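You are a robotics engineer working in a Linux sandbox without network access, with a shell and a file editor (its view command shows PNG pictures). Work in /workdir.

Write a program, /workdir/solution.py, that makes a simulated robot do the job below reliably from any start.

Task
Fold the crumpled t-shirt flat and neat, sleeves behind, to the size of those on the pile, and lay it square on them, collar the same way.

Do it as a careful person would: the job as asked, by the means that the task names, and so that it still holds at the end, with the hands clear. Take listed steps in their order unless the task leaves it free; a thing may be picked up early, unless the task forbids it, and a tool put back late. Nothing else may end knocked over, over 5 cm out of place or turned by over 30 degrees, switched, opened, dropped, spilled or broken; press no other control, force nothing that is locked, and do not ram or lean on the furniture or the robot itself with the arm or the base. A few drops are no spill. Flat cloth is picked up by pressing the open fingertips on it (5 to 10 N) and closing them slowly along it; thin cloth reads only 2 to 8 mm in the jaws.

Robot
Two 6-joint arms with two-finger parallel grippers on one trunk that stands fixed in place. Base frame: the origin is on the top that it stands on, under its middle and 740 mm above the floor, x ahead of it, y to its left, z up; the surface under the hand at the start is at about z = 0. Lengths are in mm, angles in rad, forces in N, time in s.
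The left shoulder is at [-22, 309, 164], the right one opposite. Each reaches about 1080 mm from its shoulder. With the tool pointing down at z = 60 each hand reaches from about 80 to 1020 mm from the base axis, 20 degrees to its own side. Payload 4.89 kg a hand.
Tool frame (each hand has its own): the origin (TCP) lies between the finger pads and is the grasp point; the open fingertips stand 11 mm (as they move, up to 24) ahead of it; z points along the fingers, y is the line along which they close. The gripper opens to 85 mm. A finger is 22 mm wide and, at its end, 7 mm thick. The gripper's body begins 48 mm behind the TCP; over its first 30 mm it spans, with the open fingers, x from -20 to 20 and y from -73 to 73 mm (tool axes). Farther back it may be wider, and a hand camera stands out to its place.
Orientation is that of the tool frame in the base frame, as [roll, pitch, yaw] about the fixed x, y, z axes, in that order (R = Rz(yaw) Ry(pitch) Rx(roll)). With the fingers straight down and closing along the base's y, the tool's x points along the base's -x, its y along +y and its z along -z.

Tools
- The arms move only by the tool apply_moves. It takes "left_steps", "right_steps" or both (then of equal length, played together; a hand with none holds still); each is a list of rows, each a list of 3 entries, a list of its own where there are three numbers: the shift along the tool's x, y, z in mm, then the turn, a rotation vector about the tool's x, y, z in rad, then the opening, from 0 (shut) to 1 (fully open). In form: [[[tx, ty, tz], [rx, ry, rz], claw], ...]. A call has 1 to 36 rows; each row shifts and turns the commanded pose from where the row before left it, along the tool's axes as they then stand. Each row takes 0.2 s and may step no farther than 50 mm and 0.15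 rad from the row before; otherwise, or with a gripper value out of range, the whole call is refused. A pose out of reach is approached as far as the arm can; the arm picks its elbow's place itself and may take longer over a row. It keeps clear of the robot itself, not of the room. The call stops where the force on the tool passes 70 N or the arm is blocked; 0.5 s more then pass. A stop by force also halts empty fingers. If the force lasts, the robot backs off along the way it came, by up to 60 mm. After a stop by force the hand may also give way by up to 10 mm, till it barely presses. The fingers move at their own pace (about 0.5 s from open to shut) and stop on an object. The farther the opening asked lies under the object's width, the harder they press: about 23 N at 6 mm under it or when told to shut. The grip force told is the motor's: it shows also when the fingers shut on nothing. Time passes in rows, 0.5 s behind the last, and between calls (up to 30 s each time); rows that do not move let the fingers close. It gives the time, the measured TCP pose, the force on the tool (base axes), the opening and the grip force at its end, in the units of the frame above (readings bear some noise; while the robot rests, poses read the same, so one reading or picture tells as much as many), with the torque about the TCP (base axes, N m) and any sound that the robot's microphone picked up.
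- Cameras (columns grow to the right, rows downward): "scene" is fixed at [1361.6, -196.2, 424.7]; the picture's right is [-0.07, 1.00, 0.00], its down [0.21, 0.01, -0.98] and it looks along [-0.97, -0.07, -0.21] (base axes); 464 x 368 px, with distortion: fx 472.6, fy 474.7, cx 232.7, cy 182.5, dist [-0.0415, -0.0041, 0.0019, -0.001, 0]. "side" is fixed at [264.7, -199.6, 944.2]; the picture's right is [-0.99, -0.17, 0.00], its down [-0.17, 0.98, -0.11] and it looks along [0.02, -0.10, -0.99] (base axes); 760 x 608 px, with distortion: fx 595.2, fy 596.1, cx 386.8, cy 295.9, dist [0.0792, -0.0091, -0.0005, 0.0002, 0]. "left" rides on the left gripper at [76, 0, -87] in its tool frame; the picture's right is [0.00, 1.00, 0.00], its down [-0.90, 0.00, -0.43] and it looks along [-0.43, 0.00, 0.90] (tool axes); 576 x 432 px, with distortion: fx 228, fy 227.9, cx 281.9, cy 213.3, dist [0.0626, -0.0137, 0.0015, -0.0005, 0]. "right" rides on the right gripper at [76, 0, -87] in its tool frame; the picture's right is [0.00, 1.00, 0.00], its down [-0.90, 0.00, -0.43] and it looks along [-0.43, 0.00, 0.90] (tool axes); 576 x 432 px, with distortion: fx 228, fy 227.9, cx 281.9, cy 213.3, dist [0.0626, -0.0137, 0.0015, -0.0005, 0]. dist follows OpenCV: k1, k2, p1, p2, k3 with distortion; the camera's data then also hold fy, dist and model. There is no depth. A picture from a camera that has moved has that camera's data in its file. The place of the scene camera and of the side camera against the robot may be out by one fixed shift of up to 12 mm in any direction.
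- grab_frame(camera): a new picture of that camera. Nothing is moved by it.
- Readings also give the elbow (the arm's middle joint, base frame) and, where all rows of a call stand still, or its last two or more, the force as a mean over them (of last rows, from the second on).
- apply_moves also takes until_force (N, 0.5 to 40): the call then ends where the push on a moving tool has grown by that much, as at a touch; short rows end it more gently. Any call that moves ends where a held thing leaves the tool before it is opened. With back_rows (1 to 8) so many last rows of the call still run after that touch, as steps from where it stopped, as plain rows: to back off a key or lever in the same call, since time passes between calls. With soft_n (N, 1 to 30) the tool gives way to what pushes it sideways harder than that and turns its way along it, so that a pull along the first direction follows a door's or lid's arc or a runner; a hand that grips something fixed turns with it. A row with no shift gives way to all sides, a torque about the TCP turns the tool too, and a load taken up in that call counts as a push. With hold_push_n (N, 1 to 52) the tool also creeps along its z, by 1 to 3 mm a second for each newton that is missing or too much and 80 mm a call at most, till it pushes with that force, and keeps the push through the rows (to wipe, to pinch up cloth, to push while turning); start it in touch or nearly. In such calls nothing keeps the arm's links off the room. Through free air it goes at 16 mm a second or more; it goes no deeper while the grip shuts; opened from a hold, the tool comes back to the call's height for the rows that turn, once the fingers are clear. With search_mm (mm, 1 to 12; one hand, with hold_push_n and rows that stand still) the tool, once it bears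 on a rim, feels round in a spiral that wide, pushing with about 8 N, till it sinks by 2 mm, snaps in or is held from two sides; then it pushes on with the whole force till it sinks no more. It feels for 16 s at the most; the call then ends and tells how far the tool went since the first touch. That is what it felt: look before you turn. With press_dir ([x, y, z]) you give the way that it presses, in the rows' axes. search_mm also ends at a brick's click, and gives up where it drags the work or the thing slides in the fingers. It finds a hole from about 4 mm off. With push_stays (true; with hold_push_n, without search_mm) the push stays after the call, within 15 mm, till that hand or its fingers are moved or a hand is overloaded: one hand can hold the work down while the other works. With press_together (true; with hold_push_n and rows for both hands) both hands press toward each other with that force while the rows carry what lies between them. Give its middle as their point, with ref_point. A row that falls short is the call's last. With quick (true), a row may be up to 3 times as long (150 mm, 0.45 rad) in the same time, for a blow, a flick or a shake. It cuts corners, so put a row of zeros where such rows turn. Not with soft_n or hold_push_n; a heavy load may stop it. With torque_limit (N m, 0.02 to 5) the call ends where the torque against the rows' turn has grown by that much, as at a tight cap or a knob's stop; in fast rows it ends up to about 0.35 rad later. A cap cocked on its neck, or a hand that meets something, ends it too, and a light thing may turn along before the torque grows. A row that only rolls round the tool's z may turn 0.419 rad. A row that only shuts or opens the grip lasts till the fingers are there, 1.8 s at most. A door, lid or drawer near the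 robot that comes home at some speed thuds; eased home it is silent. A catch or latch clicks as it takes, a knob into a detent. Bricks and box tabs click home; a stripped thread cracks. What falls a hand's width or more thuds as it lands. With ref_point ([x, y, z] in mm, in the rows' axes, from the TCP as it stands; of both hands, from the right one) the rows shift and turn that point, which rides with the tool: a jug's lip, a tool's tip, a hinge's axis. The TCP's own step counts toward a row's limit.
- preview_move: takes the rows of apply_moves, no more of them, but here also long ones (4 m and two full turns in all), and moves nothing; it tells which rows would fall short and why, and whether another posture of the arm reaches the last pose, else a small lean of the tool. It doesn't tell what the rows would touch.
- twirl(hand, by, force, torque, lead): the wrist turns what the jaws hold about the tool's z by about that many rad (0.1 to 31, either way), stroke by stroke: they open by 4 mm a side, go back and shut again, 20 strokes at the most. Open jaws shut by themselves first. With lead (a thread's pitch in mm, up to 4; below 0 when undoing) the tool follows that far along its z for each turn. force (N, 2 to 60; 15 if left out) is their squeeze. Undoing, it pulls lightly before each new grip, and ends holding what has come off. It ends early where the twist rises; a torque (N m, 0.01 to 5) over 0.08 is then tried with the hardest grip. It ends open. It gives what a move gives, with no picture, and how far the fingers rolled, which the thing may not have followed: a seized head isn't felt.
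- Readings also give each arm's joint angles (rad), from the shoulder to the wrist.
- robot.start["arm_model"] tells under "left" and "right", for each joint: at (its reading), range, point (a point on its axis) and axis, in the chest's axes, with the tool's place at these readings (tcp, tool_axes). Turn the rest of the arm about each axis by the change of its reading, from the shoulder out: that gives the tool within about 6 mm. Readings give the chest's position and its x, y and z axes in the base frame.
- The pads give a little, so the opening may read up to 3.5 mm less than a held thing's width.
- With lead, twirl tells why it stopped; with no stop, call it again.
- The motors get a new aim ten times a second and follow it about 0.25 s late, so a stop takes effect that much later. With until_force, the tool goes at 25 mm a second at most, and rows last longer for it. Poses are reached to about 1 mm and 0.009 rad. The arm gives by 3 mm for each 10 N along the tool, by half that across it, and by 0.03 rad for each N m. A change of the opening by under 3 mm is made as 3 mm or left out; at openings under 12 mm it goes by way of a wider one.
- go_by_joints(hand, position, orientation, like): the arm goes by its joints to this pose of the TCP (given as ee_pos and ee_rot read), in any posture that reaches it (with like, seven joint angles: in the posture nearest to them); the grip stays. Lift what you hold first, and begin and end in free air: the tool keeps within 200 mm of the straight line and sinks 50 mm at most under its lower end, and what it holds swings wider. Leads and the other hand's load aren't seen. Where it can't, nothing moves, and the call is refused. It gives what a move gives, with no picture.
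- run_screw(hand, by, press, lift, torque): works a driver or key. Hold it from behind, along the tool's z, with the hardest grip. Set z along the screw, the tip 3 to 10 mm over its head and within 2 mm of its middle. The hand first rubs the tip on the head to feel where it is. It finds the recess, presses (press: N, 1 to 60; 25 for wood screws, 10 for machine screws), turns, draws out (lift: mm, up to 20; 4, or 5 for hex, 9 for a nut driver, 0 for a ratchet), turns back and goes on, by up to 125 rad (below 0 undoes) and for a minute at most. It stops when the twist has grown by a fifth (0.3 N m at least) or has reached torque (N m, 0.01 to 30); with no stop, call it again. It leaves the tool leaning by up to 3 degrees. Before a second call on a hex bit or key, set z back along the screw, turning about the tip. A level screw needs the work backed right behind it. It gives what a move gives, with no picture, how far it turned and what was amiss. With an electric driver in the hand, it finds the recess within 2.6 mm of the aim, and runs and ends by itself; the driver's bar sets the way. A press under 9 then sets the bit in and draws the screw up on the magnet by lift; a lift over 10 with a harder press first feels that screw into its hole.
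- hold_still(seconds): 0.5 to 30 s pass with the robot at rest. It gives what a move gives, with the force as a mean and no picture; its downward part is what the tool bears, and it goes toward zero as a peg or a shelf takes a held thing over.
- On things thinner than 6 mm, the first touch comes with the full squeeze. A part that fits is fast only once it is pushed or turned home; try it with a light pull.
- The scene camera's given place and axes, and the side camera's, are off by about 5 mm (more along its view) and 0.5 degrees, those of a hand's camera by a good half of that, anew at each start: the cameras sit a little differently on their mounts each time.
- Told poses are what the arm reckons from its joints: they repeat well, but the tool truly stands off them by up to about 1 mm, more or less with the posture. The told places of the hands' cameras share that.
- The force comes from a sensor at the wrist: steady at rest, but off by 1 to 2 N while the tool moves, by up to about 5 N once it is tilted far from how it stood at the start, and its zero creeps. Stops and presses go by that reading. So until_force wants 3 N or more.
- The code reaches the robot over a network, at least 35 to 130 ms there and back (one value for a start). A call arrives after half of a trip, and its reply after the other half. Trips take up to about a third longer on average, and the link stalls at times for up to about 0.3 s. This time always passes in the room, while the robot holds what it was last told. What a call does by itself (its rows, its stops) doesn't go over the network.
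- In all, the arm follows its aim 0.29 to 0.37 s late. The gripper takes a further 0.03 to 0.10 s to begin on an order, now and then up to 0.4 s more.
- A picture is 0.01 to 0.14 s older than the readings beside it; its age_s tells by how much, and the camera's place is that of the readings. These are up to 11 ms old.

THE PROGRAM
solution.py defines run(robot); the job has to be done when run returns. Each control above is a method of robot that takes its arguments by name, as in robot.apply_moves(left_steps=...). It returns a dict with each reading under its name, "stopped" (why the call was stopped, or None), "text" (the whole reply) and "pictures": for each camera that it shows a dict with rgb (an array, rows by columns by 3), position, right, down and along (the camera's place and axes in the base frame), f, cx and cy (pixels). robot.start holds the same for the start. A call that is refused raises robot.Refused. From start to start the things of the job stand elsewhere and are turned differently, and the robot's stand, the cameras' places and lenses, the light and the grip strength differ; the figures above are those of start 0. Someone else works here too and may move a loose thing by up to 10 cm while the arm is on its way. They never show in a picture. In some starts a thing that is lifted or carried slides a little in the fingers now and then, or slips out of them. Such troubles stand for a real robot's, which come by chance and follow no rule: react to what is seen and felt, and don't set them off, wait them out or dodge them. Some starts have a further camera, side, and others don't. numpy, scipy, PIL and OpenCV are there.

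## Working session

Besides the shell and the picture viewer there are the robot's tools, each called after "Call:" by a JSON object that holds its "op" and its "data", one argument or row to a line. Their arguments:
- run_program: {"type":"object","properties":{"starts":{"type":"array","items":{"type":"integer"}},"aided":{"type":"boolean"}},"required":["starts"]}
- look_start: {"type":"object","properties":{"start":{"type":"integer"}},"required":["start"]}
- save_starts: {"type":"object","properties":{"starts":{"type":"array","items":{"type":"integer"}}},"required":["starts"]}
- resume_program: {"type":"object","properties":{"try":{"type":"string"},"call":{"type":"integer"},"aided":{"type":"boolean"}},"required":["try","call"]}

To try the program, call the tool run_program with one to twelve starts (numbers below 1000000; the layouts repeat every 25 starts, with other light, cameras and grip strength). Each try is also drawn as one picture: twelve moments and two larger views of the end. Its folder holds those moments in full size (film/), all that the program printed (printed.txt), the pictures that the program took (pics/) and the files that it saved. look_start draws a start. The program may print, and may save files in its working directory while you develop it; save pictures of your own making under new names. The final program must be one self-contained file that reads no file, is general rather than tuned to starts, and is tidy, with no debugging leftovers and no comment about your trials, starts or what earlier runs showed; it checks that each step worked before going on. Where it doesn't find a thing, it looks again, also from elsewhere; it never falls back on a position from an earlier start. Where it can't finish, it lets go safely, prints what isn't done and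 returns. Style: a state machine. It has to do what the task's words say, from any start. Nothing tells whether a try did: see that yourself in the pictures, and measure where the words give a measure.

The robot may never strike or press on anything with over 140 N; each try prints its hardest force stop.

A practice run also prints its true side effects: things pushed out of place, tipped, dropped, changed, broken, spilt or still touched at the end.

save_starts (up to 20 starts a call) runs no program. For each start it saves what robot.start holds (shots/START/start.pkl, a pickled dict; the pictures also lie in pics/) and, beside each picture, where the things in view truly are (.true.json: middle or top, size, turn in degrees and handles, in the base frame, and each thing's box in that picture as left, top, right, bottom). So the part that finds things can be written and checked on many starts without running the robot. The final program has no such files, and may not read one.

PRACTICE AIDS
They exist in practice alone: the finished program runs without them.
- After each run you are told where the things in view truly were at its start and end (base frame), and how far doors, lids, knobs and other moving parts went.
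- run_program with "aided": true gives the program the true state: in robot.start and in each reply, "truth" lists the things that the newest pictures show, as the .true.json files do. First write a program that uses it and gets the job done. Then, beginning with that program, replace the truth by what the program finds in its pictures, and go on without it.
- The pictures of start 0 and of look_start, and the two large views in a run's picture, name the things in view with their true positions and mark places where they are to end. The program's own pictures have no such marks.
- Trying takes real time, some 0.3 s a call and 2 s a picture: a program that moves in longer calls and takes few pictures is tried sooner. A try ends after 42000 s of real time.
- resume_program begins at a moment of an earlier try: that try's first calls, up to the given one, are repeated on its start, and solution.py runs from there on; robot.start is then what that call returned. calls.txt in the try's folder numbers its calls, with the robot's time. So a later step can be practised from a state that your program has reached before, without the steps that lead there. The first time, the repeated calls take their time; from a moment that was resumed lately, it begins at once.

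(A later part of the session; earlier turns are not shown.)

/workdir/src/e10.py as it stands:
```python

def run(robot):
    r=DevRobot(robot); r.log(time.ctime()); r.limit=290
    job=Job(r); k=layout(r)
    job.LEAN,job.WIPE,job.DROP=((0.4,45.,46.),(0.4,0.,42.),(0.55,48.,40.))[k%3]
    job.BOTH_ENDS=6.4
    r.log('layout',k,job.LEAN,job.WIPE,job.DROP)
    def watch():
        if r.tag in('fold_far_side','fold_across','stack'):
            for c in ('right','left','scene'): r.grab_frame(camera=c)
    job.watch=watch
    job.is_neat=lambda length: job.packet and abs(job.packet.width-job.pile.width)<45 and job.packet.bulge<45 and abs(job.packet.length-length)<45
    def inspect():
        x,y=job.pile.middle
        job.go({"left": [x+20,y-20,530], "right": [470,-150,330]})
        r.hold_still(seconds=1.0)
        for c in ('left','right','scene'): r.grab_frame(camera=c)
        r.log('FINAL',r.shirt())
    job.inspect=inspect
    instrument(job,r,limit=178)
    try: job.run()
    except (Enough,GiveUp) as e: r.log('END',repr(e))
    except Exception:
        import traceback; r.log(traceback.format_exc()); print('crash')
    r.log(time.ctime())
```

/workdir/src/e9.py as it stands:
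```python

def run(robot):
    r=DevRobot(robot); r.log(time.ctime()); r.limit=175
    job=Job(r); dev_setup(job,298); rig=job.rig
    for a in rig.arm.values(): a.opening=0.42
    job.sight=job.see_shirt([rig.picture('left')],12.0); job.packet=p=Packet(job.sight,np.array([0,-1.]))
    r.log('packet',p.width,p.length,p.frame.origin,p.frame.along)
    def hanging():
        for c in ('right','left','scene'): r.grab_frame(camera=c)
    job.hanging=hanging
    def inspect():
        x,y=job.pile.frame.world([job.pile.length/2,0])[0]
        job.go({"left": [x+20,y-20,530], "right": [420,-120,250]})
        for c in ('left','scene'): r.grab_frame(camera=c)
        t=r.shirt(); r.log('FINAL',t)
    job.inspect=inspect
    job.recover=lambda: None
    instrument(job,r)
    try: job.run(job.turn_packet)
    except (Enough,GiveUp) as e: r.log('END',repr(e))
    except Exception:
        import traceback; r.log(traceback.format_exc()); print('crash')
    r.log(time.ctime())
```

```bash
cd /workdir; cat src/job.py
```

```text
# ---------------------------------------------------------------- the job

class GiveUp(Exception):
    """The job cannot be finished."""


class Job:
    """A state machine: each state does one step, checks it and returns the next state.

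    The shirt is hung from two grips and dragged over the table's edge, till it lies on its face with the collar to
    the right and the near side folded in. Then the far side is turned in, the hem is laid on the shoulders, and the
    packet is hung by that end and laid on the pile the other way up."""
    LOOKOUT = {"left": (300, -80, 560), "right": (330, -580, 560)}
    ASIDE = {"left": (420, 300, 450), "right": (430, -620, 330)}
    ROPE = {"left": [(440, -200, 860), (430, -145, 760), (330, 70, 510), (315, 80, 420)],
            "right": [(440, -190, 880), (435, -245, 790), (400, -470, 550), (400, -480, 460)]}
    BY_ROPE = {"left": (380, 40, 500), "right": (380, -470, 500)}
    OPENING, PRESS, CORNER = 0.42, 7.0, (224.0, 648.0)
    TWO_LAYERS, FOUR_LAYERS, BOTH_ENDS = 2.55, 4.6, 7.3
    EDGE_IN, SIDE_IN = 21.0, 17.0
    BOTH_HALVES, HEM_AT, GAP, RIDGE = 643.0, 55.0, 43.0, 33.0
    DROP, WIPE, LEAN = 46.0, 45.0, 0.4
    MOST_STEPS = 60

    def __init__(self, robot):
        self.rig = Rig(robot)
        self.left, self.right = self.rig["left"], self.rig["right"]
        self.edge = self.pile_patch = self.pile = self.pile_top = None
        self.sight = self.lay = self.packet = None
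        self.grips = self.poses = self.points = self.span = self.held = self.line = self.half_span = None
        self.face_up, self.missed = None, []

    def run(self, state=None):
        state = state or self.find_pile
        for _ in range(self.MOST_STEPS):
            try:
                state = state()
            except Stopped:
                state = self.recover
            if state is None:
                return
        raise GiveUp("it took too many attempts")

    # ---- looking

    def go(self, places, yaw=0.0):
        """Lifts empty hands and takes them to places, by a way round where they would meet."""
        paths = {}
        for hand, place in places.items():
            arm = self.rig[hand]
            here = arm.pose[:3]
            clear = np.r_[here[:2] + 0.3 * (np.array(place[:2]) - here[:2]), max(here[2], 200)]
            lifted = arm.at(here + 75 * UP, prefer=arm.pose[4:])
            paths[hand] = [lifted, lifted, arm.at(clear), arm.at(place, yaw)] if here[2] < 180 else [arm.at(place, yaw)]
        plans = [paths]
        if len(paths) == 2:
            first = {hand: path[:-2] for hand, path in paths.items()}
            wide = {hand: first[hand] + [self.outward(hand), path[-1]] for hand, path in paths.items()}
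            plans += [wide] + [{**paths, hand: wide[hand]} for hand in HANDS]
            plans += [{**wide, hand: (first[hand] or [self.rig[hand].pose]) * 2 + paths[hand]} for hand in HANDS]
        self.rig.move(self.roomiest(plans), pace=95)

    def outward(self, hand):
        arm = self.rig[hand]
        return arm.at([max(arm.pose[0], 380), arm.pose[1] + 90 * arm.side, max(arm.pose[2], 200)])

    def roomiest(self, plans):
        rooms = []
        for plan in plans:
            rooms.append(self.rig.room(plan))
            if rooms[-1] > 35:
                break
        return plans[int(np.argmax(rooms))]

    def views(self, places):
        self.go(places)
        return [self.rig.picture(hand) for hand in places]

    def folded_patches(self, plan):
        """The blue patches that look like a folded shirt, the squarest first."""
        found = []
        for patch in patches(plan.blue & (plan.xy[..., 0] < self.edge + 25), 60000):
            sides = cv2.minAreaRect(rim(patch))[1]
            found.append((patch.sum() / (sides[0] * sides[1]), max(sides) / min(sides), patch))
        return [patch for fill, aspect, patch in sorted(found, key=lambda f: -f[0]) if fill > 0.86 and aspect < 1.7]

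    def see_shirt(self, views, z, between=(-math.inf, math.inf), may_hang=True):
        """What lies on the table beside the pile, taken to be at some height."""
        plan = Plan(views, z)
        was = plan.xy[self.pile_patch > 0].mean(0)
        for patch in self.folded_patches(plan):
            if dist(plan.xy[patch > 0].mean(0), was) < 150 and abs(patch.sum() / self.pile_patch.sum() - 1) < 0.12:
                self.pile_patch = patch
        beyond = plan.xy[..., 0] - self.edge
        on_table = (beyond < -16) | ((beyond < 6) & ((plan.blue > 0) | (plan.colour[..., 1] > 0.78)))
        known = plan.seen & (on_table if may_hang else beyond < 25) & (cv2.dilate(self.pile_patch, disc(6)) == 0)
        known &= (plan.xy[..., 1] > between[0]) & (plan.xy[..., 1] < between[1])
        found = patches(plan.blue & known, 3000)
        return Sight(plan, found[0], known.astype(np.uint8)) if found else None

    def see_packet(self, views, z, along, right_of=math.inf):
        self.sight = self.see_shirt(views, z, (-math.inf, right_of), may_hang=False)
        self.packet = self.sight and Packet(self.sight, along)
        return self.packet

    def measure_pile(self):
        """Feels for the pile's height and takes its outline from above."""
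        middle = Plan([]).xy[self.pile_patch > 0].mean(0)
        if self.pile_top is None:
            spot = middle + [40, -30]
            self.go({"left": [*spot, 130]})
            try:
                self.rig.move({"left": [self.left.at([*spot, 100]), self.left.at([*spot, 20])]}, pace=[48, 10], until_force=3.0)
            except Stopped:
                pass
            self.pile_top = self.left.position[2] - 11
        plan = Plan(self.views({"left": [middle[0] + 20, middle[1] - 20, 530]}), 0.4 * self.pile_top)
        found = [patch for patch in self.folded_patches(plan) if dist(plan.xy[patch > 0].mean(0), middle) < 150]
        if found:
            self.pile = Packet(Sight(plan, found[0], plan.seen.astype(np.uint8)))
        return bool(found)

    # ---- handling

    def pinch_pose(self, hand, place, yaw, z=30.0):
        return self.rig[hand].at([*place, z], yaw, along=direction(yaw))

    def tip_pose(self, hand, place, inward):
        pose = self.pinch_pose(hand, place, wrap(inward + 1.0, math.pi) - 1.0)
        return pose if self.rig[hand].can_roll(pose) else self.pinch_pose(hand, place, pose[3] + math.pi * -np.sign(pose[3]))

    def approach(self, poses):
        """The ways down to some poses: straight, or in low from farther out where the arms would meet."""
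        def ways(entry, lift):
            return {hand: [self.rig[hand].at(entry(pose), pose[3], prefer=pose[4:]), pose + [0, 0, lift, 0, 0, 0], pose]
                    for hand, pose in poses.items()}
        return self.roomiest([ways(lambda pose: pose[:3] + [0, 0, 130], 24), ways(lambda pose: [max(pose[0], 340), pose[1], 110], 50),
                              ways(lambda pose: pose[:3] + [90, 60, 100], 40)])

    def pinch(self, poses, least=TWO_LAYERS, opening=OPENING):
        """Presses the open fingertips on the cloth and shuts them along it, again where they catch too little."""
        hands = list(poses)
        self.rig.move(self.approach(poses), pace=[95, 55, 12], opening=opening)
        for attempt in range(3):
            if attempt:
                opening += 0.06
                paths = {}
                for hand in hands:
                    pose = self.rig[hand].pose
                    deeper = np.r_[self.sight.inward(pose[:2], self.sight.depth(pose[:2])[0] + 6)[0], pose[2:]]
                    paths[hand] = [place + [0, 0, lift, 0, 0, 0] for place, lift in ((pose, 1), (pose, 2), (pose, 25), (deeper, 25), (deeper, 3))]
                self.rig.move(paths, pace=25, opening=opening)
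            self.rig.fingers(hands, [opening] * 3 + [*np.linspace(opening, 0, round(opening / 0.09) + 1)], hold_push_n=self.PRESS + attempt)
            hands = [hand for hand in hands if self.rig[hand].width < least]
            if not hands:
                break
        missed = [pose for hand, pose in poses.items() if not self.rig[hand].holding]
        self.missed = self.missed + missed if missed else []
        if missed:
            self.let_go(poses)
        return not missed

    def let_go(self, hands=HANDS):
        self.watch()
        self.rig.fingers(hands, [self.OPENING])

    def watch(self):
        pass

    def sweep(self, pairs, pace):
        self.rig.move(dict(zip(HANDS, zip(*pairs))), pace=pace)

    def lengthwise(self, left, right):
        """Poses for hands that hold the shirt along the table's edge."""
        return [arm.at(place, -QUARTER, along=(1, 0)) for arm, place in ((self.left, left), (self.right, right))]

    def crosswise(self, frame, a, z, lean=0.0):
        """Poses for hands that hold the two corners of one end, on a line across some axes."""
        along = wrap(heading(frame.along) - 2.0) + 2.0
        return [arm.at([*frame.world([a, way * self.half_span])[0], z], along + roll, frame.along if lean else frame.across, lean * frame.along)
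                for arm, way, roll in ((self.left, 1, -3 * QUARTER), (self.right, -1, -QUARTER))]

    def pinch_corners(self, spots, least, opening=OPENING):
        left, right = self.packet.frame.world(spots)
        self.line, self.half_span = Frame((left + right) / 2, (left - right)[::-1] * [-1, 1]), dist(left, right) / 2
        caught = self.pinch(dict(zip(HANDS, self.crosswise(self.line, 0, 30))), least, opening)
        self.half_span = dist(self.left.pose, self.right.pose) / 2 + 3
        return caught

    def stretch(self, most):
        """Draws the hands apart until the cloth between them is taut."""
        for _ in range(7):
            left, right = self.left.pose[:3], self.right.pose[:3]
            tension, span = (self.right.force - self.left.force)[:2] @ unit((left - right)[:2]) / 2, dist(left, right)
            if 3.3 < tension < 11 or (tension < 11 and span > most - 5):
                return
            step = np.array([0, -18 if tension >= 11 else min(24 if tension < 2.3 else 13, (most - span) / 2), 0])
            self.sweep([self.lengthwise(left + step, right - step)], 48)

    # ---- choosing grips

    def can_pinch(self, hand, pose):
        """Whether a hand reaches a place on the table with both fingertips level, and has not missed there."""
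        lean = pose[4:]
        return (pose[0] < self.edge - 18 and dist(pose, (0, 0)) > 170 and (pose[1] > -400 if hand == "left" else pose[1] < 160)
                and np.linalg.norm(lean) < 0.62 and abs(lean @ direction(pose[3] + QUARTER)) < 0.1
                and self.rig[hand].can_roll(pose) and all(dist(pose, place) > 15 for place in self.missed))

    def grips_at(self, side, points):
        return [grip for grip in (self.lay.grip(np.array([side * u, v])) for u, v in points) if grip]

    def shoulder_grips(self, side, acrosses):
        return self.grips_at(side, [(u, Outline.top(u) + self.EDGE_IN) for u in acrosses])

    def choose_side(self):
        """Picks the best pinches on one shoulder and on the hem below it: on the line of the fold, if it lies open."""
        lay, fold, pairs = self.lay, self.pile.width / 2 + 3, []
        for side in (1, -1):
            if self.left.holding:
                corner = np.multiply(self.CORNER, (side, 1))
                hems = [Grip(corner, self.left.pose[:2], None, 0.0)] if dist(lay.ends()[0], corner) < 85 else []
            else:
                hems = self.grips_at(side, [(u, Outline.LENGTH - self.EDGE_IN) for u in (fold, fold - 22, fold - 50, 180, 200, 216)])
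            near = 0 if self.face_up is None or side == lay.far_side() else 12 if self.face_up else 100
            for top in self.shoulder_grips(side, (fold, fold - 22, fold - 40, 175, 205, 230)):
                pairs += [((top.cost + hem.cost) * (1.0 if self.left.holding else 0.2) + near
                           + 0.6 * (abs(abs(top.point[0]) - fold) + abs(abs(hem.point[0]) - fold)), hem, top) for hem in hems]
        for _, hem, top in sorted(pairs, key=lambda pair: pair[0]):
            self.grips = hem, top
            self.poses = {hand: self.pinch_pose(hand, grip.place, np.clip(wrap(lay.way(grip) - QUARTER), -1.5, 1.5) - QUARTER)
                          for hand, grip in zip(HANDS, self.grips) if grip.half is not None}
            if all(self.can_pinch(*entry) for entry in self.poses.items()) and self.rig.room(self.approach(self.poses)) > 25:
                return True
        return False

    def choose_shoulder(self):
        """Picks the end of a shoulder for the right hand: hung from there, a corner of the hem is the lowest part."""
        grips = [grip for side in (1, -1) for grip in self.shoulder_grips(side, (230, 205, 260, 175, 300, 143))]
        for grip in sorted(grips, key=lambda grip: grip.cost + 0.3 * abs(abs(grip.point[0]) - 230) + 0.1 * grip.place[1]):
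            self.points = np.array([np.multiply(self.CORNER, (-np.sign(grip.point[0]), 1)), grip.point])
            self.poses = {"right": self.tip_pose("right", grip.place, self.lay.way(grip, self.points[0] - grip.point))}
            if self.can_pinch("right", self.poses["right"]):
                return True
        return False

    def choose_tip(self):
        """Picks what sticks out most of a shirt whose parts cannot be told."""
        sight, self.points = self.sight, None
        for hand in HANDS:
            for place in sight.rim[np.argsort(-np.linalg.norm(sight.rim - sight.middle, axis=1))][::12]:
                self.poses = {hand: self.tip_pose(hand, *sight.inward(place, 19 if self.lay else 26))}
                if self.can_pinch(hand, self.poses[hand]):
                    return
        raise GiveUp("the shirt lies out of reach")

    # ---- states: from a heap to a flat shirt

    def find_pile(self):
        for places in (self.LOOKOUT, {"left": (380, 200, 560), "right": (330, -760, 560)}):
            plan = Plan(self.views(places), 0.0)
            self.edge = plan.front_edge()
            found = self.folded_patches(plan)
            if found:
                self.pile_patch = found[0]
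                break
        else:
            raise GiveUp("the pile was not found")
        if plan.xy[self.pile_patch > 0].mean(0)[1] < 100 or self.edge > 640:
            raise GiveUp("the pile or the table's free edge lies where both hands cannot work")
        return self.survey if self.measure_pile() else self.find_pile

    def survey(self):
        """Looks at the shirt and decides what to do with it."""
        held, self.held = self.held, None
        expected, self.face_up = self.face_up, None
        free = {hand: place for hand, place in self.LOOKOUT.items() if not self.rig[hand].holding}
        self.sight = self.see_shirt(self.views(free), 4.0 if held else 20.0)
        if self.sight is None and len(free) == 2:
            self.sight = self.see_shirt(self.views({"left": (200, 0, 560), "right": (250, -780, 560)}), 20.0)
            if self.sight is None:
                raise GiveUp("the shirt is not on the table")
        self.lay = lay = Lay(self.sight, *held) if held and self.sight else None
        if self.left.holding:
            if lay and lay.misfit < 0.55 and self.choose_side():
                return self.take_side
            self.let_go(["left"])
            self.held = held and (held[0], None)
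            return self.survey
        if lay and lay.lies_lengthwise():
            self.face_up = lay.shows_front() or bool(expected)
            if expected is False and not self.face_up and np.abs(lay.creases() - self.pile.width / 2).max() < 24 and len(self.missed) < 2:
                return self.fold_far_side
            if self.choose_side():
                return self.take_side
        self.face_up = None
        if not (lay and lay.misfit < 0.62 and self.choose_shoulder()):
            self.choose_tip()
        return self.draw_out

    def look_again(self):
        """After a pinch that missed, the shirt still lies as it was laid."""
        self.held = self.lay and (self.lay.crease.world(self.lay.held), self.lay.points)
        return self.survey

    def draw_out(self):
        """Takes the shirt by one hand."""
        (hand, pose), = self.poses.items()
        self.go({**self.ASIDE, hand: [*pose[:2], 300]}, pose[3] / 2)
        return self.lay_rope if self.pinch(self.poses, 2.0) else self.look_again

    def holder(self):
        """The hand that holds the shirt, and the other."""
        return (self.left, self.right) if self.left.holding else (self.right, self.left)

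    def lay_rope(self):
        """Hangs the shirt from one hand and lowers its tail, the part farthest from the grip, on the table."""
        arm, other = self.holder()
        high, *way = self.ROPE[arm.name]
        aside = other.at(self.ASIDE[other.name])
        self.rig.move({arm.name: [arm.at([*(arm.pose[:2] + high[:2]) / 2, max(arm.pose[2], 380)]), arm.at(high, -QUARTER)],
                       other.name: [aside]}, pace=80)
        self.rig.move({arm.name: [arm.at(place) for place in way], other.name: [aside, other.at(self.BY_ROPE[other.name], 0.0)]}, pace=60)
        return self.take_tail

    def take_tail(self):
        """Pinches that tail with the other hand."""
        arm, other = self.holder()
        head = arm.pose
        self.sight = sight = self.see_shirt([self.rig.picture(other.name)], 10.0, sorted(head[1] + other.side * np.array([20, 700])))
        if sight is None:
            self.let_go()
            return self.survey
        place, inward = sight.inward(sight.rim[np.argmax(np.linalg.norm(sight.rim - head[:2], axis=1))], 17)
        if not self.pinch({other.name: self.tip_pose(other.name, np.minimum(place, (self.edge - 18, math.inf)), inward)}, 2.0):
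            return self.recover
        self.span = min(dist(place, head) + head[2] - 100, 660), 800
        return self.spread

    def take_side(self):
        """Pinches the hem and a shoulder on one side of the shirt."""
        hem, top = self.grips
        turns_over = self.face_up is not None and top.point[0] * self.lay.far_side() > 0
        if not self.pinch(self.poses):
            self.face_up = self.face_up or None
            return self.look_again
        length, apart = dist(top.point, hem.point), dist(top.place, hem.place)
        self.span = (apart + 12, apart + 30) if abs(length - apart) < 25 and hem.half is not None else (length - 15, length + 58)
        self.points = np.array([hem.point, top.point])
        self.face_up = not self.face_up if turns_over else self.face_up or None
        return self.spread

    def near_line(self, span):
        """Where the hands let go: the far side's line of fold is to end on the table, the cloth clear of the arm's foot."""
        left, xs = -100.0, np.full(2, 172.0)
        if self.face_up is False:
            left, xs = -130.0, np.array([204.0, 138.0])
        elif self.points is not None:
            xs = np.clip(self.edge - 14 - np.abs(self.points[:, 0]) - self.pile.width / 2, 138, 200)
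            xs += max(0, 152 - xs.mean())
        return Frame((xs[0], left), (xs[0] - xs[1], span))

    def spread(self):
        """Hangs the shirt from both hands beyond the table's edge, and drags it back over the edge to lie flat."""
        span, most = self.span
        beyond = self.edge + 85
        hung = [np.array([beyond - 30, -350 + way * span / 2, 570]) for way in (1, -1)]
        rise = [arm.at([*(0.75 * arm.pose[:2] + 0.25 * place[:2]), max(arm.pose[2], 260)], 0.75 * arm.pose[3] - 0.25 * QUARTER)
                for arm, place in zip((self.left, self.right), hung)]
        self.sweep([rise, self.lengthwise(*hung)], 75)
        self.stretch(most)
        span = dist(self.left.pose, self.right.pose)
        line = self.near_line(span)
        ends = line.world([(0, 0), (4 - span, 0)])
        outside = [np.array([beyond, line.world([0, beyond - 300])[0, 1] - back]) for back in (0, span)]
        self.sweep([self.lengthwise(*([*place, 490] for place in outside)),
                    self.lengthwise(*([*(place - [20, 0]), 70] for place in outside)),
                    self.lengthwise(*([*(end + 90 * line.across), 44] for end in ends)),
                    self.lengthwise(*([*(end + 20 * line.across), 38] for end in ends)),
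                    self.lengthwise(*([*end, 37] for end in ends))], [70, 70, 42 if self.face_up is False else 52, 24, 10])
        slantwise = self.points is not None and self.points[:, 0].prod() < 0
        self.let_go(["right"] if slantwise else HANDS)
        self.held = ends, self.points
        return self.survey

    # ---- states: folding

    def fold_far_side(self):
        """The shirt lies on its face with the near side folded in: turns the far side and its sleeve over."""
        lay, side, crease = self.lay, self.lay.far_side(), self.lay.crease
        corners = (lay.locate(np.array([side * u, Outline.LENGTH - self.EDGE_IN]))[0] for u in range(220, 150, -4))
        sleeves = (lay.locate(np.array([side * u, Outline.top(u) + 30]))[0] for u in range(310, 200, -7))
        places = [next((place for place in row if place[0] < self.edge - 18), None) for row in (corners, sleeves)]
        if any(place is None for place in places) or not self.pinch(
                {hand: self.pinch_pose(hand, place, heading(-crease.along)) for hand, place in zip(HANDS, places)}):
            self.face_up = None if any(place is None for place in places) else False
            return self.look_again
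        width = self.pile.width - 2 + 0.4 * (lay.creases()[1] - self.pile.width / 2)
        paths = {}
        for arm in (self.left, self.right):
            end = crease.world(crease.local(arm.pose[:2]) * [1, -1] + [7 * arm.side, 2 * width + 22])[0]
            back = arm.pose[:2] - end
            paths[arm.name] = [arm.at([*(end + back * (1 + math.cos(t)) / 2), 38 + 0.42 * np.linalg.norm(back) * math.sin(t)],
                                      prefer=unit(back) * 0.45 * t / math.pi) for t in np.linspace(0, math.pi, 6)[1:]]
        self.rig.move(paths, pace=35)
        self.let_go()
        self.face_up = None
        return self.take_hem

    def take_hem(self):
        """Checks the long strip that the shirt now is, and pinches the two corners of its hem."""
        strip = self.see_packet(self.views(self.LOOKOUT), 8.0, self.lay.crease.along)
        if not self.is_neat(Outline.LENGTH + 8):
            return self.survey
        if not self.pinch_corners(strip.corners(strip.length, self.SIDE_IN) - [self.EDGE_IN, 0], self.FOUR_LAYERS):
            return self.take_hem
        return self.fold_across

    def is_neat(self, length):
        packet = self.packet
        return packet and abs(packet.width - self.pile.width) < 22 and packet.bulge < 22 and abs(packet.length - length) < 24

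    def fold_across(self):
        """Draws the strip to the middle of the table, its collar trailing, and lays the hem back on the shoulders."""
        turn = Frame((self.edge - 155, 170), (0, 1))
        self.sweep([self.crosswise(Frame(self.line.origin + [25, 0], self.line.along), 15, 110), self.crosswise(turn, -250, 260),
                    self.crosswise(turn, 0, 300), self.crosswise(turn, -130, 310)], [30, 40, 40, 35])
        upper = self.see_packet([self.rig.picture(hand) for hand in HANDS], 8.0, turn.along, right_of=-110)
        collar = upper.frame if upper and upper.width else Frame(turn.world([-470, -40])[0], turn.along)
        axis = Frame(collar.origin, collar.along + unit(turn.origin - collar.origin))
        length = (self.BOTH_HALVES + self.HEM_AT) / 2
        radius = length - self.HEM_AT - self.EDGE_IN
        arc = [(t, radius * (1 - 0.08 * math.sin(2 * t))) for t in np.linspace(0, QUARTER, 7)[1:]]
        self.sweep([self.crosswise(axis, length - r * math.sin(t), 42 + r * math.cos(t)) for t, r in arc], [35] * 5 + [24])
        self.let_go()
        self.line = axis
        return self.take_packet

    def take_packet(self):
        """Checks the packet that the shirt now is, and pinches its shoulders and the hem that lies on them."""
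        middle = self.line.world([self.pile.length / 2, 0])[0]
        self.go({"left": [*middle, 450], "right": self.ASIDE["right"]})
        self.measure_pile()
        packet = self.see_packet(self.views({"left": [middle[0] + 20, middle[1], 530]}), 10.0, self.line.along)
        if not self.is_neat(self.pile.length):
            return self.survey
        spots = packet.corners(0, self.SIDE_IN) + [self.GAP / 2 + 3, 0]
        self.below_collar = float(spots[:, 0].mean())
        if not self.pinch_corners(spots, self.BOTH_ENDS, self.GAP / 85):
            return self.take_packet
        return self.stack

    def stack(self):
        """Hangs the packet over the pile's far end and lays it down, face up and the collar last."""
        pile, line, top = self.pile, self.line, self.pile_top
        over = Frame(pile.frame.origin, -pile.frame.along)
        hang = self.packet.length - self.below_collar
        fold, high = (pile.length + self.packet.length) / 2, top + hang + 8
        goal = fold - hang + self.RIDGE
        between = Frame((line.world([200, 0])[0] + over.world([-fold, 0])[0]) / 2, line.along + over.along)
        self.sweep([self.crosswise(line, 25, 130), self.crosswise(line, 110, 270), self.crosswise(line, 220, high + 45),
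                    self.crosswise(between, 0, high + 45), self.crosswise(over, -fold, high + 40),
                    self.crosswise(over, -fold - 25, high + 25)], [30, 40, 40, 35, 35, 12])
        self.watch()
        way = ((fold + 25, high, 0), (fold - 25, high - 25, 0), (fold - 80, high - 70, 0), (goal + 45, top + 80, 0.2), (goal, top + self.DROP, self.LEAN))
        self.sweep([self.crosswise(over, -a, z, lean) for a, z, lean in way], [15, 20, 25, 28, 14])
        self.watch()
        self.rig.fingers(HANDS, [0.25])
        if self.WIPE:
            self.sweep([self.crosswise(over, self.WIPE - goal, top + self.DROP, 0.6)], 12)
        self.watch()
        return self.inspect

    def inspect(self):
        middle = self.pile.middle
        self.go({"left": [middle[0] + 20, middle[1] - 20, 530], "right": [470, -150, 330]})
        self.rig.picture("left")
        return None

    def recover(self):
        """After a slip or a stop: a hand that still holds the shirt draws it out anew."""
        self.held = self.face_up = None
        if clearance(self.left.limbs(), self.right.limbs()) < 15:
            self.let_go()
            self.rig.move({hand: [arm.at(arm.pose[:3] + [0, 80 * arm.side, 0], prefer=arm.pose[4:])] for hand, arm in self.rig.arm.items()})
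        arm, other = self.holder()
        self.let_go([other.name])
        if not arm.holding or len(self.missed) > 1:
            self.let_go()
            return self.survey
        if arm is self.left or self.points is None:
            self.points = None
        else:
            self.points[0] = np.multiply(self.CORNER, (-np.sign(self.points[1, 0]), 1))
        self.go({other.name: self.ASIDE[other.name]})
        return self.lay_rope
```

```bash
cd /workdir; cat src/dev.py e10.py e9.py mock.py
```

```text
import pickle, time
class Enough(Exception): pass
class DevRobot:
    def __init__(s,robot):
        s.limit=1e9; s.r=robot; s.start=dict(robot.start); s.start.setdefault('chest position',[0,0,164]); s.start.setdefault('arm_model',{h:{'point':[[60,y,0]]} for h,y in zip(HANDS,(420,-420))}); s.Refused=robot.Refused; s.t0=time.time(); s.f=open('log.txt','w'); s.n=0; s.last=dict(robot.start); s.tag=''; s.calls=0
    def log(s,*a): print(*a,file=s.f,flush=True)
    def shirt(s):
        t=[t for t in (s.last.get('truth') or []) if 'neck' in t]
        return t[0] if t else None
    def apply_moves(s,**kw):
        if s.last.get('time',0)>s.limit: raise Enough()
        rep=s.r.apply_moves(**kw); s.calls+=1
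        s.last.update({k:v for k,v in rep.items() if k!='truth'})
        n=max(len(v) for k,v in kw.items() if k.endswith('steps'))
        f=lambda v:'['+' '.join('%.0f'%x for x in v)+']'
        g=lambda v:'['+' '.join('%.1f'%x for x in v)+']'
        s.log(f"#{s.calls} [{time.time()-s.t0:5.0f}] t={rep['time']} {s.tag} n={n} {'push' if 'hold_push_n' in kw else ''}",*[f"{h[0].upper()}{f(rep[h+'_ee_pos'])} w{rep[h+'_width']} F{g(rep[h+'_contact_force'])}" for h in HANDS], 'STOP '+rep['stopped'][:90] if rep['stopped'] else '')
        known=('time','left_','right_','chest','left joints','right joints','stops so far','stopped in','hardest press')
        extra=[l for l in rep['text'].split('\n') if l and not l.startswith(known)]
        if extra: s.log('     text:',' | '.join(extra)[:500])
        return rep
    def grab_frame(s,camera):
        rep=s.r.grab_frame(camera=camera); s.calls+=1
        if rep.get('truth'): s.last['truth']=rep['truth']
        s.n+=1
        p=dict(rep['pictures'][camera]); p['state']={k:v for k,v in s.last.items() if k not in('pictures','text')}; p['camera']=camera
        p['png']=cv2.imencode('.png',np.asarray(p.pop('rgb')))[1]
        pickle.dump(p,open(f'p{s.n:03d}_{s.tag}_{camera}.pkl','wb'))
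        t=s.shirt()
        s.log(f"#{s.calls} pic {s.n} {camera} {s.tag}",([[round(x) for x in c] for c in t['own_corners']+[t['neck']]],t['lies_open']) if t and rep.get('truth') else '')
        return rep
    def __getattr__(s,name):
        def call(**kw):
            s.calls+=1
            return getattr(s.r,name)(**kw)
        return call

def dev_top(plan,marks=(),label='',box=(0,620,-900,480),scale=1.0):
    im=np.clip(plan.colour*[215,208,190],0,255).astype('u1')
    i0,i1=[int((x-plan.LOW[0])/2) for x in box[:2]]; j0,j1=[int((y-plan.LOW[1])/2) for y in box[2:]]
    im=im[i0:i1,j0:j1][::-1,::-1,::-1].copy()
    def px(p): return (int(((box[3]-p[1])/2-0.5)*scale),int(((box[1]-p[0])/2-0.5)*scale))
    for x in range(-300,1000,100):
        for y in range(-1100,800,100): cv2.circle(im,px((x,y)),1,(0,0,255),-1)
    for m in marks:
        if isinstance(m[0],str):
            cv2.circle(im,px(m[1]),3,m[2],1); cv2.putText(im,m[0],(px(m[1])[0]+4,px(m[1])[1]-3),0,0.4,m[2],1)
        else: cv2.polylines(im,[np.array([px(q) for q in m[0]])],True,m[1],1)
    cv2.putText(im,label,(4,14),0,0.45,(255,0,255),1)
    return im

STATES=('find_pile','survey','draw_out','lay_rope','take_tail','fetch','take_side','spread','fold_far_side','take_hem','fold_across','take_packet','stack','inspect','recover','look_again')
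def instrument(job,r,limit=1e9):
    count=[0]
    def wrapped(name,f):
        def g():
            r.tag=name
            if r.last.get('time',0)>limit and name in('draw_out','take_side'): raise Enough()
            r.log('--',name,'at call',r.calls); sight,pile=job.sight,job.pile
            nxt=None
            try: nxt=f()
            finally:
              if job.sight is not None and job.sight is not sight:
                count[0]+=1; mk=[]; lab=f"{count[0]} t={r.last.get('time')} {name}>{getattr(nxt,'tag',None)}"
                t=r.shirt()
                if t: mk+=[(n,c,(0,255,255)) for n,c in zip(['HR','HL','SL','SR','N'],t['own_corners']+[t['neck']])]
                lay=job.lay
                if name=='survey' and lay:
                    O=FLAT.corners; O=np.concatenate([np.linspace(a,b,20) for a,b in zip(O,np.roll(O,-1,0))])
                    mk.append(([lay.place(p) for p in O],(0,255,0)))
                    lab+=f' mis {lay.misfit:.2f} lw {lay.lies_lengthwise()} up {job.face_up}'
                    if lay.lies_lengthwise(): lab+=f' fr {lay.shows_front()} {lay.darkness*1000:.0f} cr {lay.creases().round()}'
                    r.log('   halves',lay.halves.round(2).tolist(),lay.crease.stretch,'ends',lay.ends().round().tolist(),'grips',getattr(nxt,'tag','')=='take_side' and [(g.point.round().tolist(),g.half,round(g.cost)) for g in job.grips])
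                if getattr(nxt,'tag','')=='take_side': mk+=[(f'{q.point[0]:.0f},{q.point[1]:.0f}',q.place,(255,255,255)) for q in job.grips]
                if getattr(nxt,'tag','')=='draw_out': mk.append(('tip' if job.points is None else str(job.points[1].round()),list(job.poses.values())[0],(255,255,255)))
                if name in('take_hem','take_packet','look_at_strip','look_at_packet') and job.packet:
                    s=job.packet; lab+=f' w {s.width:.0f} l {s.length:.0f} bulge {s.bulge:.0f} mis {s.misfit:.1f} at {s.frame.world([s.length/2,0]).round()} {math.degrees(heading(s.frame.along)):.1f}'
                    mk.append((s.frame.world(Outline(s.width,s.length).corners[:,::-1]),(0,255,0)))
                if job.pile: mk.append((job.pile.frame.world(Outline(job.pile.width,job.pile.length).corners[:,::-1]),(0,128,255)))
                r.log('  ',lab); cv2.imwrite(f'v{count[0]:02d}.jpg',dev_top(job.sight.plan,mk,lab))
              if job.pile is not pile:
                p=job.pile; r.log('   pile',p.frame.world([p.length/2,0]).round(),round(math.degrees(heading(p.frame.along)),1),round(p.width),round(p.length),'top',job.pile_top,'edge',job.edge)
            return nxt
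        g.tag=name
        return g
    for name in STATES:
        if hasattr(job,name): setattr(job,name,wrapped(name,getattr(job,name)))
LAY={(309,-197):0,(304,-154):1,(289,-202):2,(281,-151):3,(270,-202):4,(284,-181):5,(298,-200):6,(241,-172):7,(286,-156):8,(326,-277):9,(274,-186):10,(296,-235):11,(338,-174):12,(284,-185):13,(244,-181):14,(261,-191):15,(275,-183):16,(286,-202):17,(322,-139):18,(305,-229):19,(340,-270):20,(293,-207):21,(346,-225):22,(314,-205):23,(260,-186):24}
def layout(r):
    if not r.shirt(): return -1
    c=r.shirt()['centre']; return LAY[min(LAY,key=lambda k:dist(k,c))]

def dev_setup(job,y=292):
    job.edge=550.; job.pile_top=38.
    p=Packet.__new__(Packet); p.frame=Frame((163,y),(1,0)); p.width,p.length=279.,363.; job.pile=p
    plan=Plan([]); job.pile_patch=cv2.fillPoly(np.zeros(plan.seen.shape,np.uint8),[plan.pixels(p.frame.world(Outline(310,410).corners[:,::-1]-[20,0]))],1)cat: e10.py: No such file or directory
cat: e9.py: No such file or directory
cat: mock.py: No such file or directory
```

```bash
cd /workdir; ls tools tools/cl runs | head -150; cat src/e10.py src/e9.py; cat tools/mock.py; cat tools/sm.sh; cat tools/z.py; cat tools/vs.py
```

```text
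runs:
004_start0
005_start0
005_start1
005_start2
006_start0
007_start0
007_start1
007_start10
007_start11
007_start12
007_start2
007_start3
007_start4
007_start5
007_start6
007_start8
007_start9
008_start0
008_start1
008_start10
008_start11
008_start12
008_start2
008_start3
008_start4
008_start5
008_start6
008_start8
008_start9
009_start12
010_start8
011_start12
012_start12
013_start12
014_start12
015_start12
016_start13
016_start14
016_start15
016_start16
016_start17
016_start18
016_start19
016_start20
016_start21
016_start22
016_start23
016_start24
017_start12
018_start12
019_start25
019_start26
019_start27
019_start28
019_start29
019_start30
019_start31
019_start33
019_start34
019_start35
019_start36
019_start37
020_start38
020_start39
020_start40
020_start41
020_start42
020_start43
020_start44
020_start45
020_start46
020_start47
020_start48
020_start49
021_start50
021_start51
021_start52
021_start53
021_start54
021_start55
021_start56
021_start58
021_start59
021_start60
021_start61
021_start62

tools:
cache.py
cl
fin.py
geo.py
kin.py
lays.py
lib.py
mock.py
mock2.py
mock3.py
sheet.py
show.py
sm.sh
t10.py
t11.py
t12.py
t13.py
t14.py
t15.py
t16.py
t17.py
t18.py
t19.py
t20.py
t21.py
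t22.py
t7.py
t8.py
t9.py
vs.py
vv.py
z.py

tools/cl:
cloth.py
ex.py
j1.py
z1.py
z2.py

def run(robot):
    r=DevRobot(robot); r.log(time.ctime()); r.limit=290
    job=Job(r); k=layout(r)
    job.LEAN,job.WIPE,job.DROP=((0.4,45.,46.),(0.4,0.,42.),(0.55,48.,40.))[k%3]
    job.BOTH_ENDS=6.4
    r.log('layout',k,job.LEAN,job.WIPE,job.DROP)
    def watch():
        if r.tag in('fold_far_side','fold_across','stack'):
            for c in ('right','left','scene'): r.grab_frame(camera=c)
    job.watch=watch
    job.is_neat=lambda length: job.packet and abs(job.packet.width-job.pile.width)<45 and job.packet.bulge<45 and abs(job.packet.length-length)<45
    def inspect():
        x,y=job.pile.middle
        job.go({"left": [x+20,y-20,530], "right": [470,-150,330]})
        r.hold_still(seconds=1.0)
        for c in ('left','right','scene'): r.grab_frame(camera=c)
        r.log('FINAL',r.shirt())
    job.inspect=inspect
    instrument(job,r,limit=178)
    try: job.run()
    except (Enough,GiveUp) as e: r.log('END',repr(e))
    except Exception:
        import traceback; r.log(traceback.format_exc()); print('crash')
    r.log(time.ctime())

def run(robot):
    r=DevRobot(robot); r.log(time.ctime()); r.limit=175
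    job=Job(r); dev_setup(job,298); rig=job.rig
    for a in rig.arm.values(): a.opening=0.42
    job.sight=job.see_shirt([rig.picture('left')],12.0); job.packet=p=Packet(job.sight,np.array([0,-1.]))
    r.log('packet',p.width,p.length,p.frame.origin,p.frame.along)
    def hanging():
        for c in ('right','left','scene'): r.grab_frame(camera=c)
    job.hanging=hanging
    def inspect():
        x,y=job.pile.frame.world([job.pile.length/2,0])[0]
        job.go({"left": [x+20,y-20,530], "right": [420,-120,250]})
        for c in ('left','scene'): r.grab_frame(camera=c)
        t=r.shirt(); r.log('FINAL',t)
    job.inspect=inspect
    job.recover=lambda: None
    instrument(job,r)
    try: job.run(job.turn_packet)
    except (Enough,GiveUp) as e: r.log('END',repr(e))
    except Exception:
        import traceback; r.log(traceback.format_exc()); print('crash')
    r.log(time.ctime())
"""Stand-in for the robot: kinematics, clearances and a paper-like cloth."""
import sys,pickle,json,os,numpy as np,importlib.util,cv2,math
sys.path.insert(0,'/workdir/tools')
from kin import Kin
from scipy.spatial.transform import Rotation as Rot
from scipy.spatial import cKDTree
SIDE=np.array([(0,17),(45,12),(78,0),(93,18),(206,68),(365,185),(277,307),(236,283),(236,660)],float)
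POLY=np.r_[SIDE,SIDE[:0:-1]*[-1,1]]
G=np.stack(np.meshgrid(np.arange(-366,367,3.),np.arange(0,661,3.)),-1).reshape(-1,2)
G=G[[cv2.pointPolygonTest(POLY.astype('f4'),tuple(map(float,p)),False)>=0 for p in G]]
def nrm(v): return v/np.linalg.norm(v)
class Mock:
    class Refused(Exception): pass
    def __init__(s,n,m):
        d=pickle.load(open(f'/workdir/shots/{n}/start.pkl','rb')); s.start=d; s.m=m; s.rng=np.random.default_rng(n)
        d['truth']=json.load(open(f'/workdir/shots/{n}/pics/000_side.true.json'))['things']
        s.K={h:Kin(d['arm_model'][h],np.array(d['chest position'])) for h in('left','right')}
        s.q={h:s.K[h].at.copy() for h in s.K}; s.p={h:np.array(d[h+'_ee_pos']) for h in s.K}; s.R={h:Rot.from_euler('xyz',d[h+'_ee_rot']).as_matrix() for h in s.K}
        s.w={h:85. for h in s.K}; s.t=0; s.arms={h:m.Arm(h,d) for h in s.K}
        t=[t for t in d['truth'] if 'neck' in t][0]
        s.P=np.array(t['centre'][:2])+(G-[0,330])*[.5,.55]; s.hold={}; s.top={}; s.w0={}; s.face=0; s.pile=np.array([161,244 if n%25 in(9,20) else 294.]); s.f={h:np.zeros(3) for h in s.K}
    def rep(s,stopped=None):
        r={'stopped':stopped,'text':'','time':round(s.t,1),'pictures':{}}
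        for h in s.K:
            r[h+'_ee_pos']=s.p[h].round(1).tolist(); r[h+'_ee_rot']=Rot.from_matrix(s.R[h]).as_euler('xyz').tolist()
            q=s.q[h]; r[h+'_joint angles']=[q[0],q[1],0,*q[2:]]; r[h+'_contact_force']=s.f[h].tolist(); r[h+'_width']=s.w[h]
        return r
    def cloth(s):
        hs=list(s.hold)
        if len(hs)==1 and s.top[hs[0]]>700:
            h=hs[0]; d=np.linalg.norm(G-G[s.hold[h]],axis=1); e=G[d.argmax()]-G[s.hold[h]]; c=(G-G[s.hold[h]])@nrm(e[::-1]*[1,-1])
            s.P=s.p[h][:2]+np.c_[c*0.22+(h=='left')*0.3*np.maximum(d-s.p[h][2],0),(20-np.maximum(d-s.p[h][2]+40,0)*0.97)*(1 if h=='left' else -1)]; s.face=0; s.far=d.argmax()
        if len(hs)==2:
            a,b=G[s.hold['left']],G[s.hold['right']]; A,B=s.p['left'][:2],s.p['right'][:2]
            T=max(0,np.linalg.norm(A-B)-np.linalg.norm(a-b)+20)*0.15; u=np.r_[nrm(A-B),0]; s.f={'left':-T*u,'right':T*u}
            e=nrm(a-b+1e-6); E=nrm(A-B); c=(G-b)@(e[::-1]*[1,-1])
            tag=s.dev.tag; U=np.where(abs(G[:,0])>140,np.sign(G[:,0])*280-G[:,0],G[:,0]); n=E[::-1]*[1,-1]
            if tag in('stack','restack'):
                s.f={h:np.zeros(3) for h in s.K}
                s.P=(A+B)/2+np.outer(np.where(G[:,1]<363,G[:,1],np.maximum(726-G[:,1],100))-61,n)+np.outer(U,E); s.face=1
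            elif tag=='fold_across':
                s.f={h:np.zeros(3) for h in s.K}
                if s.p['left'][2]>200:
                    s.tip=np.array([(A+B)[0]/2-25,-300.]); s.P=s.tip+np.c_[U,np.minimum(G[:,1],450)]
                elif hasattr(s,'tip'): s.P=s.tip+np.c_[U,np.where(G[:,1]<352,G[:,1],np.maximum(704-G[:,1],55))]
            elif tag=='spread' and min(s.top.values())>400:
                if s.w0.get('laid'): pass
                else:
                    s.P=(A+B)/2+np.outer((G-(a+b)/2)@e,E)+np.outer(abs(c)-26*(abs(c)>0),n); s.face=-np.sign(a[0])
                    if s.p['left'][2]<60: s.w0={'laid':1,'B':B.copy(),'P':s.P.copy()}
            elif tag=='fold_far_side' and min(s.top.values())>45:
                g=nrm(np.array([s.P0[G[:,0]==0][-1]-s.P0[G[:,0]==0][0]])[0]); n=g[::-1]*[1,-1]
                mid=(s.at+B)/2@n-11; d=s.P0@n-mid; s.P=s.P0-2*np.outer(np.maximum(d,0),n)
        else: s.f={h:np.zeros(3) for h in s.K}; s.w0={}
    def apply_moves(s,**kw):
        k=3 if kw.get('quick') else 1
        ns=[len(kw[h+'_steps']) for h in s.K if h+'_steps' in kw]; assert len(set(ns))==1 and 1<=ns[0]<=36
        s.t+=0.2*ns[0]+0.8+(1 if 'hold_push_n' in kw else 0)
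        bad={h:[] for h in s.K}; near=(999,); pole=(999,); back=(999,); stopped=None
        for i in range(ns[0]):
            for h in s.K:
                if h+'_steps' not in kw: continue
                d,rv,o=kw[h+'_steps'][i]
                assert np.linalg.norm(d)<=50*k+1e-6 and np.linalg.norm(rv)<=0.15*k and 0<=o<=1,(d,rv,o)
                s.p[h]=s.p[h]+s.R[h]@d; s.R[h]=s.R[h]@Rot.from_rotvec(rv).as_matrix()
                if o>0: s.hold.pop(h,None)
                elif 'hold_push_n' in kw:
                    dd=np.linalg.norm(s.P-s.p[h][:2],axis=1)
                    if dd.min()<10:
                        c=np.flatnonzero(dd<dd.min()+2.5); s.hold[h]=c[np.argmin(abs(G[c,0]))]; s.top[h]=0; s.at=s.p['right'][:2].copy(); s.P0=s.P.copy()
                        nr=lambda u,v:np.linalg.norm(G-[u,v],axis=1).argmin()
                        if s.dev.tag=='draw_out' and h=='left': s.sg=s.rng.choice([-1,1]); s.hold[h]=nr(s.sg*222,520)
                        if s.dev.tag=='take_tail': s.hold[h]=nr(-s.sg*330,205) if h=='right' else nr(*(G[s.far]*0.97+[0,10]))
                        for kk in s.top: s.top[kk]=0
                s.w[h]=round(o*85,1) if o>0 else (8.0 if s.dev.tag in('take_hem','take_packet') else 3.0)*(h in s.hold)
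                if h in s.hold: s.top[h]=max(s.top[h],s.p[h][2])
                s.q[h],e=s.K[h].ik(s.p[h],s.R[h],s.q[h])
                W=s.p[h]-242*s.R[h][:,2]; rr=np.linalg.norm((W-s.K[h].pt[0])[:2])
                if e>2 or rr<np.interp(s.p[h][2],[300,600],[258,170]) or abs(np.sin(s.q[h][4]))<0.25: bad[h].append((s.p[h].round().tolist(),round(e),round(rr),s.q[h].round(2).tolist()))
                if 'until_force' in kw and s.p[h][2]<59: stopped='touch'
            r=s.rep()
            for a in s.arms.values(): a.read(r)
            L={h:a.limbs() for h,a in s.arms.items()}
            near=min(near,(round(s.m.clearance(L['left'],L['right'])),i,s.p['left'].round().tolist(),s.p['right'].round().tolist()))
            for h in L: pole=min(pole,(round(s.m.clearance(L[h],[(np.array([0,0,0.]),np.array([0,0,60.]),45),(np.array([-60,0,105.]),np.array([45,0,105.]),33),(np.array([0,0,100.]),np.array([-120,0,800.]),18)])),h,s.p[h].round().tolist()))
            for h in L: back=min(back,(round(min(min(a[0],b[0])-r for a,b,r in L[h])),h,s.p[h].round().tolist()))
            if stopped: break
        s.cloth(); s.n=getattr(s,'n',0)+1
        for h in s.K:
            if bad[h]: print('  REACH',round(s.t),s.dev.tag,h,len(bad[h]),bad[h][0],bad[h][-1])
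        if near[0]<40: print('  ARMS',round(s.t),s.dev.tag,near)
        if back[0]<-238: print('  BACK',round(s.t),s.dev.tag,back)
        if pole[0]<25: print('  POLE',round(s.t),s.dev.tag,pole)
        return s.rep(stopped)
    def grab_frame(s,camera):
        p=dict(s.start['pictures'][camera])
        if camera in s.K:
            R=s.R[camera]; p['position']=s.p[camera]+R@[76,0,-87]; p['right']=R@[0,1,0]; p['down']=R@[-.903,0,-.43]; p['along']=R@[-.43,0,.903]; p['dist']=np.zeros(5)
            v,u=np.mgrid[:432,:576]; ray=((u-p['cx'])/p['f'])[...,None]*p['right']+((v-p['cy'])/p.get('fy',p['f']))[...,None]*p['down']+p['along']
            def px(P): return np.round((np.asarray(P)[...,::-1]+[1200,400])/2).astype('i4')
            tex=np.full((700,1100,3),(205,198,178),'u1'); m=np.zeros((700,1100),'u1'); q=np.clip(px(s.P),0,[1099,699]); m[q[:,1],q[:,0]]=1
            tex[cv2.morphologyEx(m,cv2.MORPH_CLOSE,np.ones((4,4),'u1'))>0]=(58,92,145)
            if s.face>0:
                q=np.clip(px(s.P[(abs(abs(G[:,0])-70)<45)&(abs(G[:,1]-200)<12)]),0,[1099,699]); m[:]=0; m[q[:,1],q[:,0]]=1; tex[cv2.dilate(m,np.ones((2,2),'u1'))>0]=(200,200,200)
            tex[475:]=(120,125,128)
            pl=np.zeros((700,1100),'u1'); cv2.fillPoly(pl,[px(s.pile+s.m.Outline(272,358).corners[:,::-1]+[6,0])],1)
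            def hit(z):
                P=p['position']-ray*((p['position'][2]-z)/np.minimum(ray[...,2:],-1e-3)); return ((P[...,1]+1200)/2).astype('f4'),((P[...,0]+400)/2).astype('f4')
            p['rgb']=cv2.remap(tex,*hit(4),1,borderValue=(120,125,128)); p['rgb'][cv2.remap(pl,*hit(29),0)>0]=(58,92,145)
        r=s.rep(); r['pictures']={camera:p}
        t=dict([t for t in s.start['truth'] if 'neck' in t][0]); at=lambda u,v:[*s.P[np.linalg.norm(G-[u,v],axis=1).argmin()],5]
        t['own_corners']=[at(-230,655),at(230,655),at(360,185),at(-360,185)]; t['neck']=at(0,18); r['truth']=[t]; return r
    def preview_move(s,**kw): return {'text':'every row is in reach'}
    def hold_still(s,seconds): s.t+=seconds; return s.rep()
if __name__=='__main__':
    spec=importlib.util.spec_from_file_location('solution','/workdir/solution.py'); m=importlib.util.module_from_spec(spec); spec.loader.exec_module(m)
    for n in sys.argv[1:]:
        os.system(f'rm -rf /tmp/mock{n}; mkdir -p /tmp/mock{n}'); os.chdir(f'/tmp/mock{n}')
        r=Mock(int(n),m); r.dev=type('D',(),{'tag':''})
        if hasattr(m,'DevRobot'):
            init=getattr(m,'_init',m.DevRobot.__init__); m._init=init
            def new(self,robot): init(self,robot); robot.dev=self
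            m.DevRobot.__init__=new
        m.run(r); print('start',n,'sim time',round(r.t))
#!/bin/bash
# usage: sm.sh RUN starts...
run=$1; shift
for n in "$@"; do echo "== $n"; grep -v '^#\|^--\|text:\|^Tue\|^Wed\|halves\|  pile\|FINAL' runs/${run}_start$n/log.txt | cut -c1-150; grep STOP runs/${run}_start$n/log.txt | grep -v find_pile | head -4 | sed 's/\[ *[0-9]*\] //; s/F\[[^]]*\]//g' | cut -c1-170; done
import sys; sys.path.insert(0,'tools')
from lib import *
m=module(('core','see','job','dev')); d=pickle.load(open('shots/0/start.pkl','rb'))
def V(f):
    p=loadp(f); st={**d,**p['state']}; v=m.View(p,p['camera'],{h:m.Arm(h,st) for h in m.HANDS}); v.state=st; return v
def G(run,*ns): return [V(glob.glob(f'runs/{run}/p{n:03d}*')[0]) for n in ns]
def crop(f,box,scale):
    im=loadp(glob.glob(f)[0])['rgb'][box[1]:box[3],box[0]:box[2],::-1]; return cv2.resize(im,None,fx=scale,fy=scale,interpolation=cv2.INTER_CUBIC)
import sys,glob,cv2,numpy as np
sys.path.insert(0,'/workdir/tools')
from sheet import sheet
run=sys.argv[1]; first=int(sys.argv[2]); cols=int(sys.argv[3]); rows=[]
for n in sys.argv[4:]:
    fs=sorted(glob.glob(f'/workdir/runs/{run}_start{n}/v*.jpg'))[first-1:first-1+cols]
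    ims=[cv2.imread(f) for f in fs]
    ims=[np.vstack([im[:20,0:470],im[20:290,170:640]]) for im in ims]
    for im in ims: cv2.putText(im,n,(3,285),0,0.6,(0,0,255),2)
    ims+=[np.zeros((290,470,3),'u1')]*(cols-len(ims)); rows.append(np.hstack(ims))
cv2.imwrite('/workdir/view/a.png',np.vstack(rows))
```

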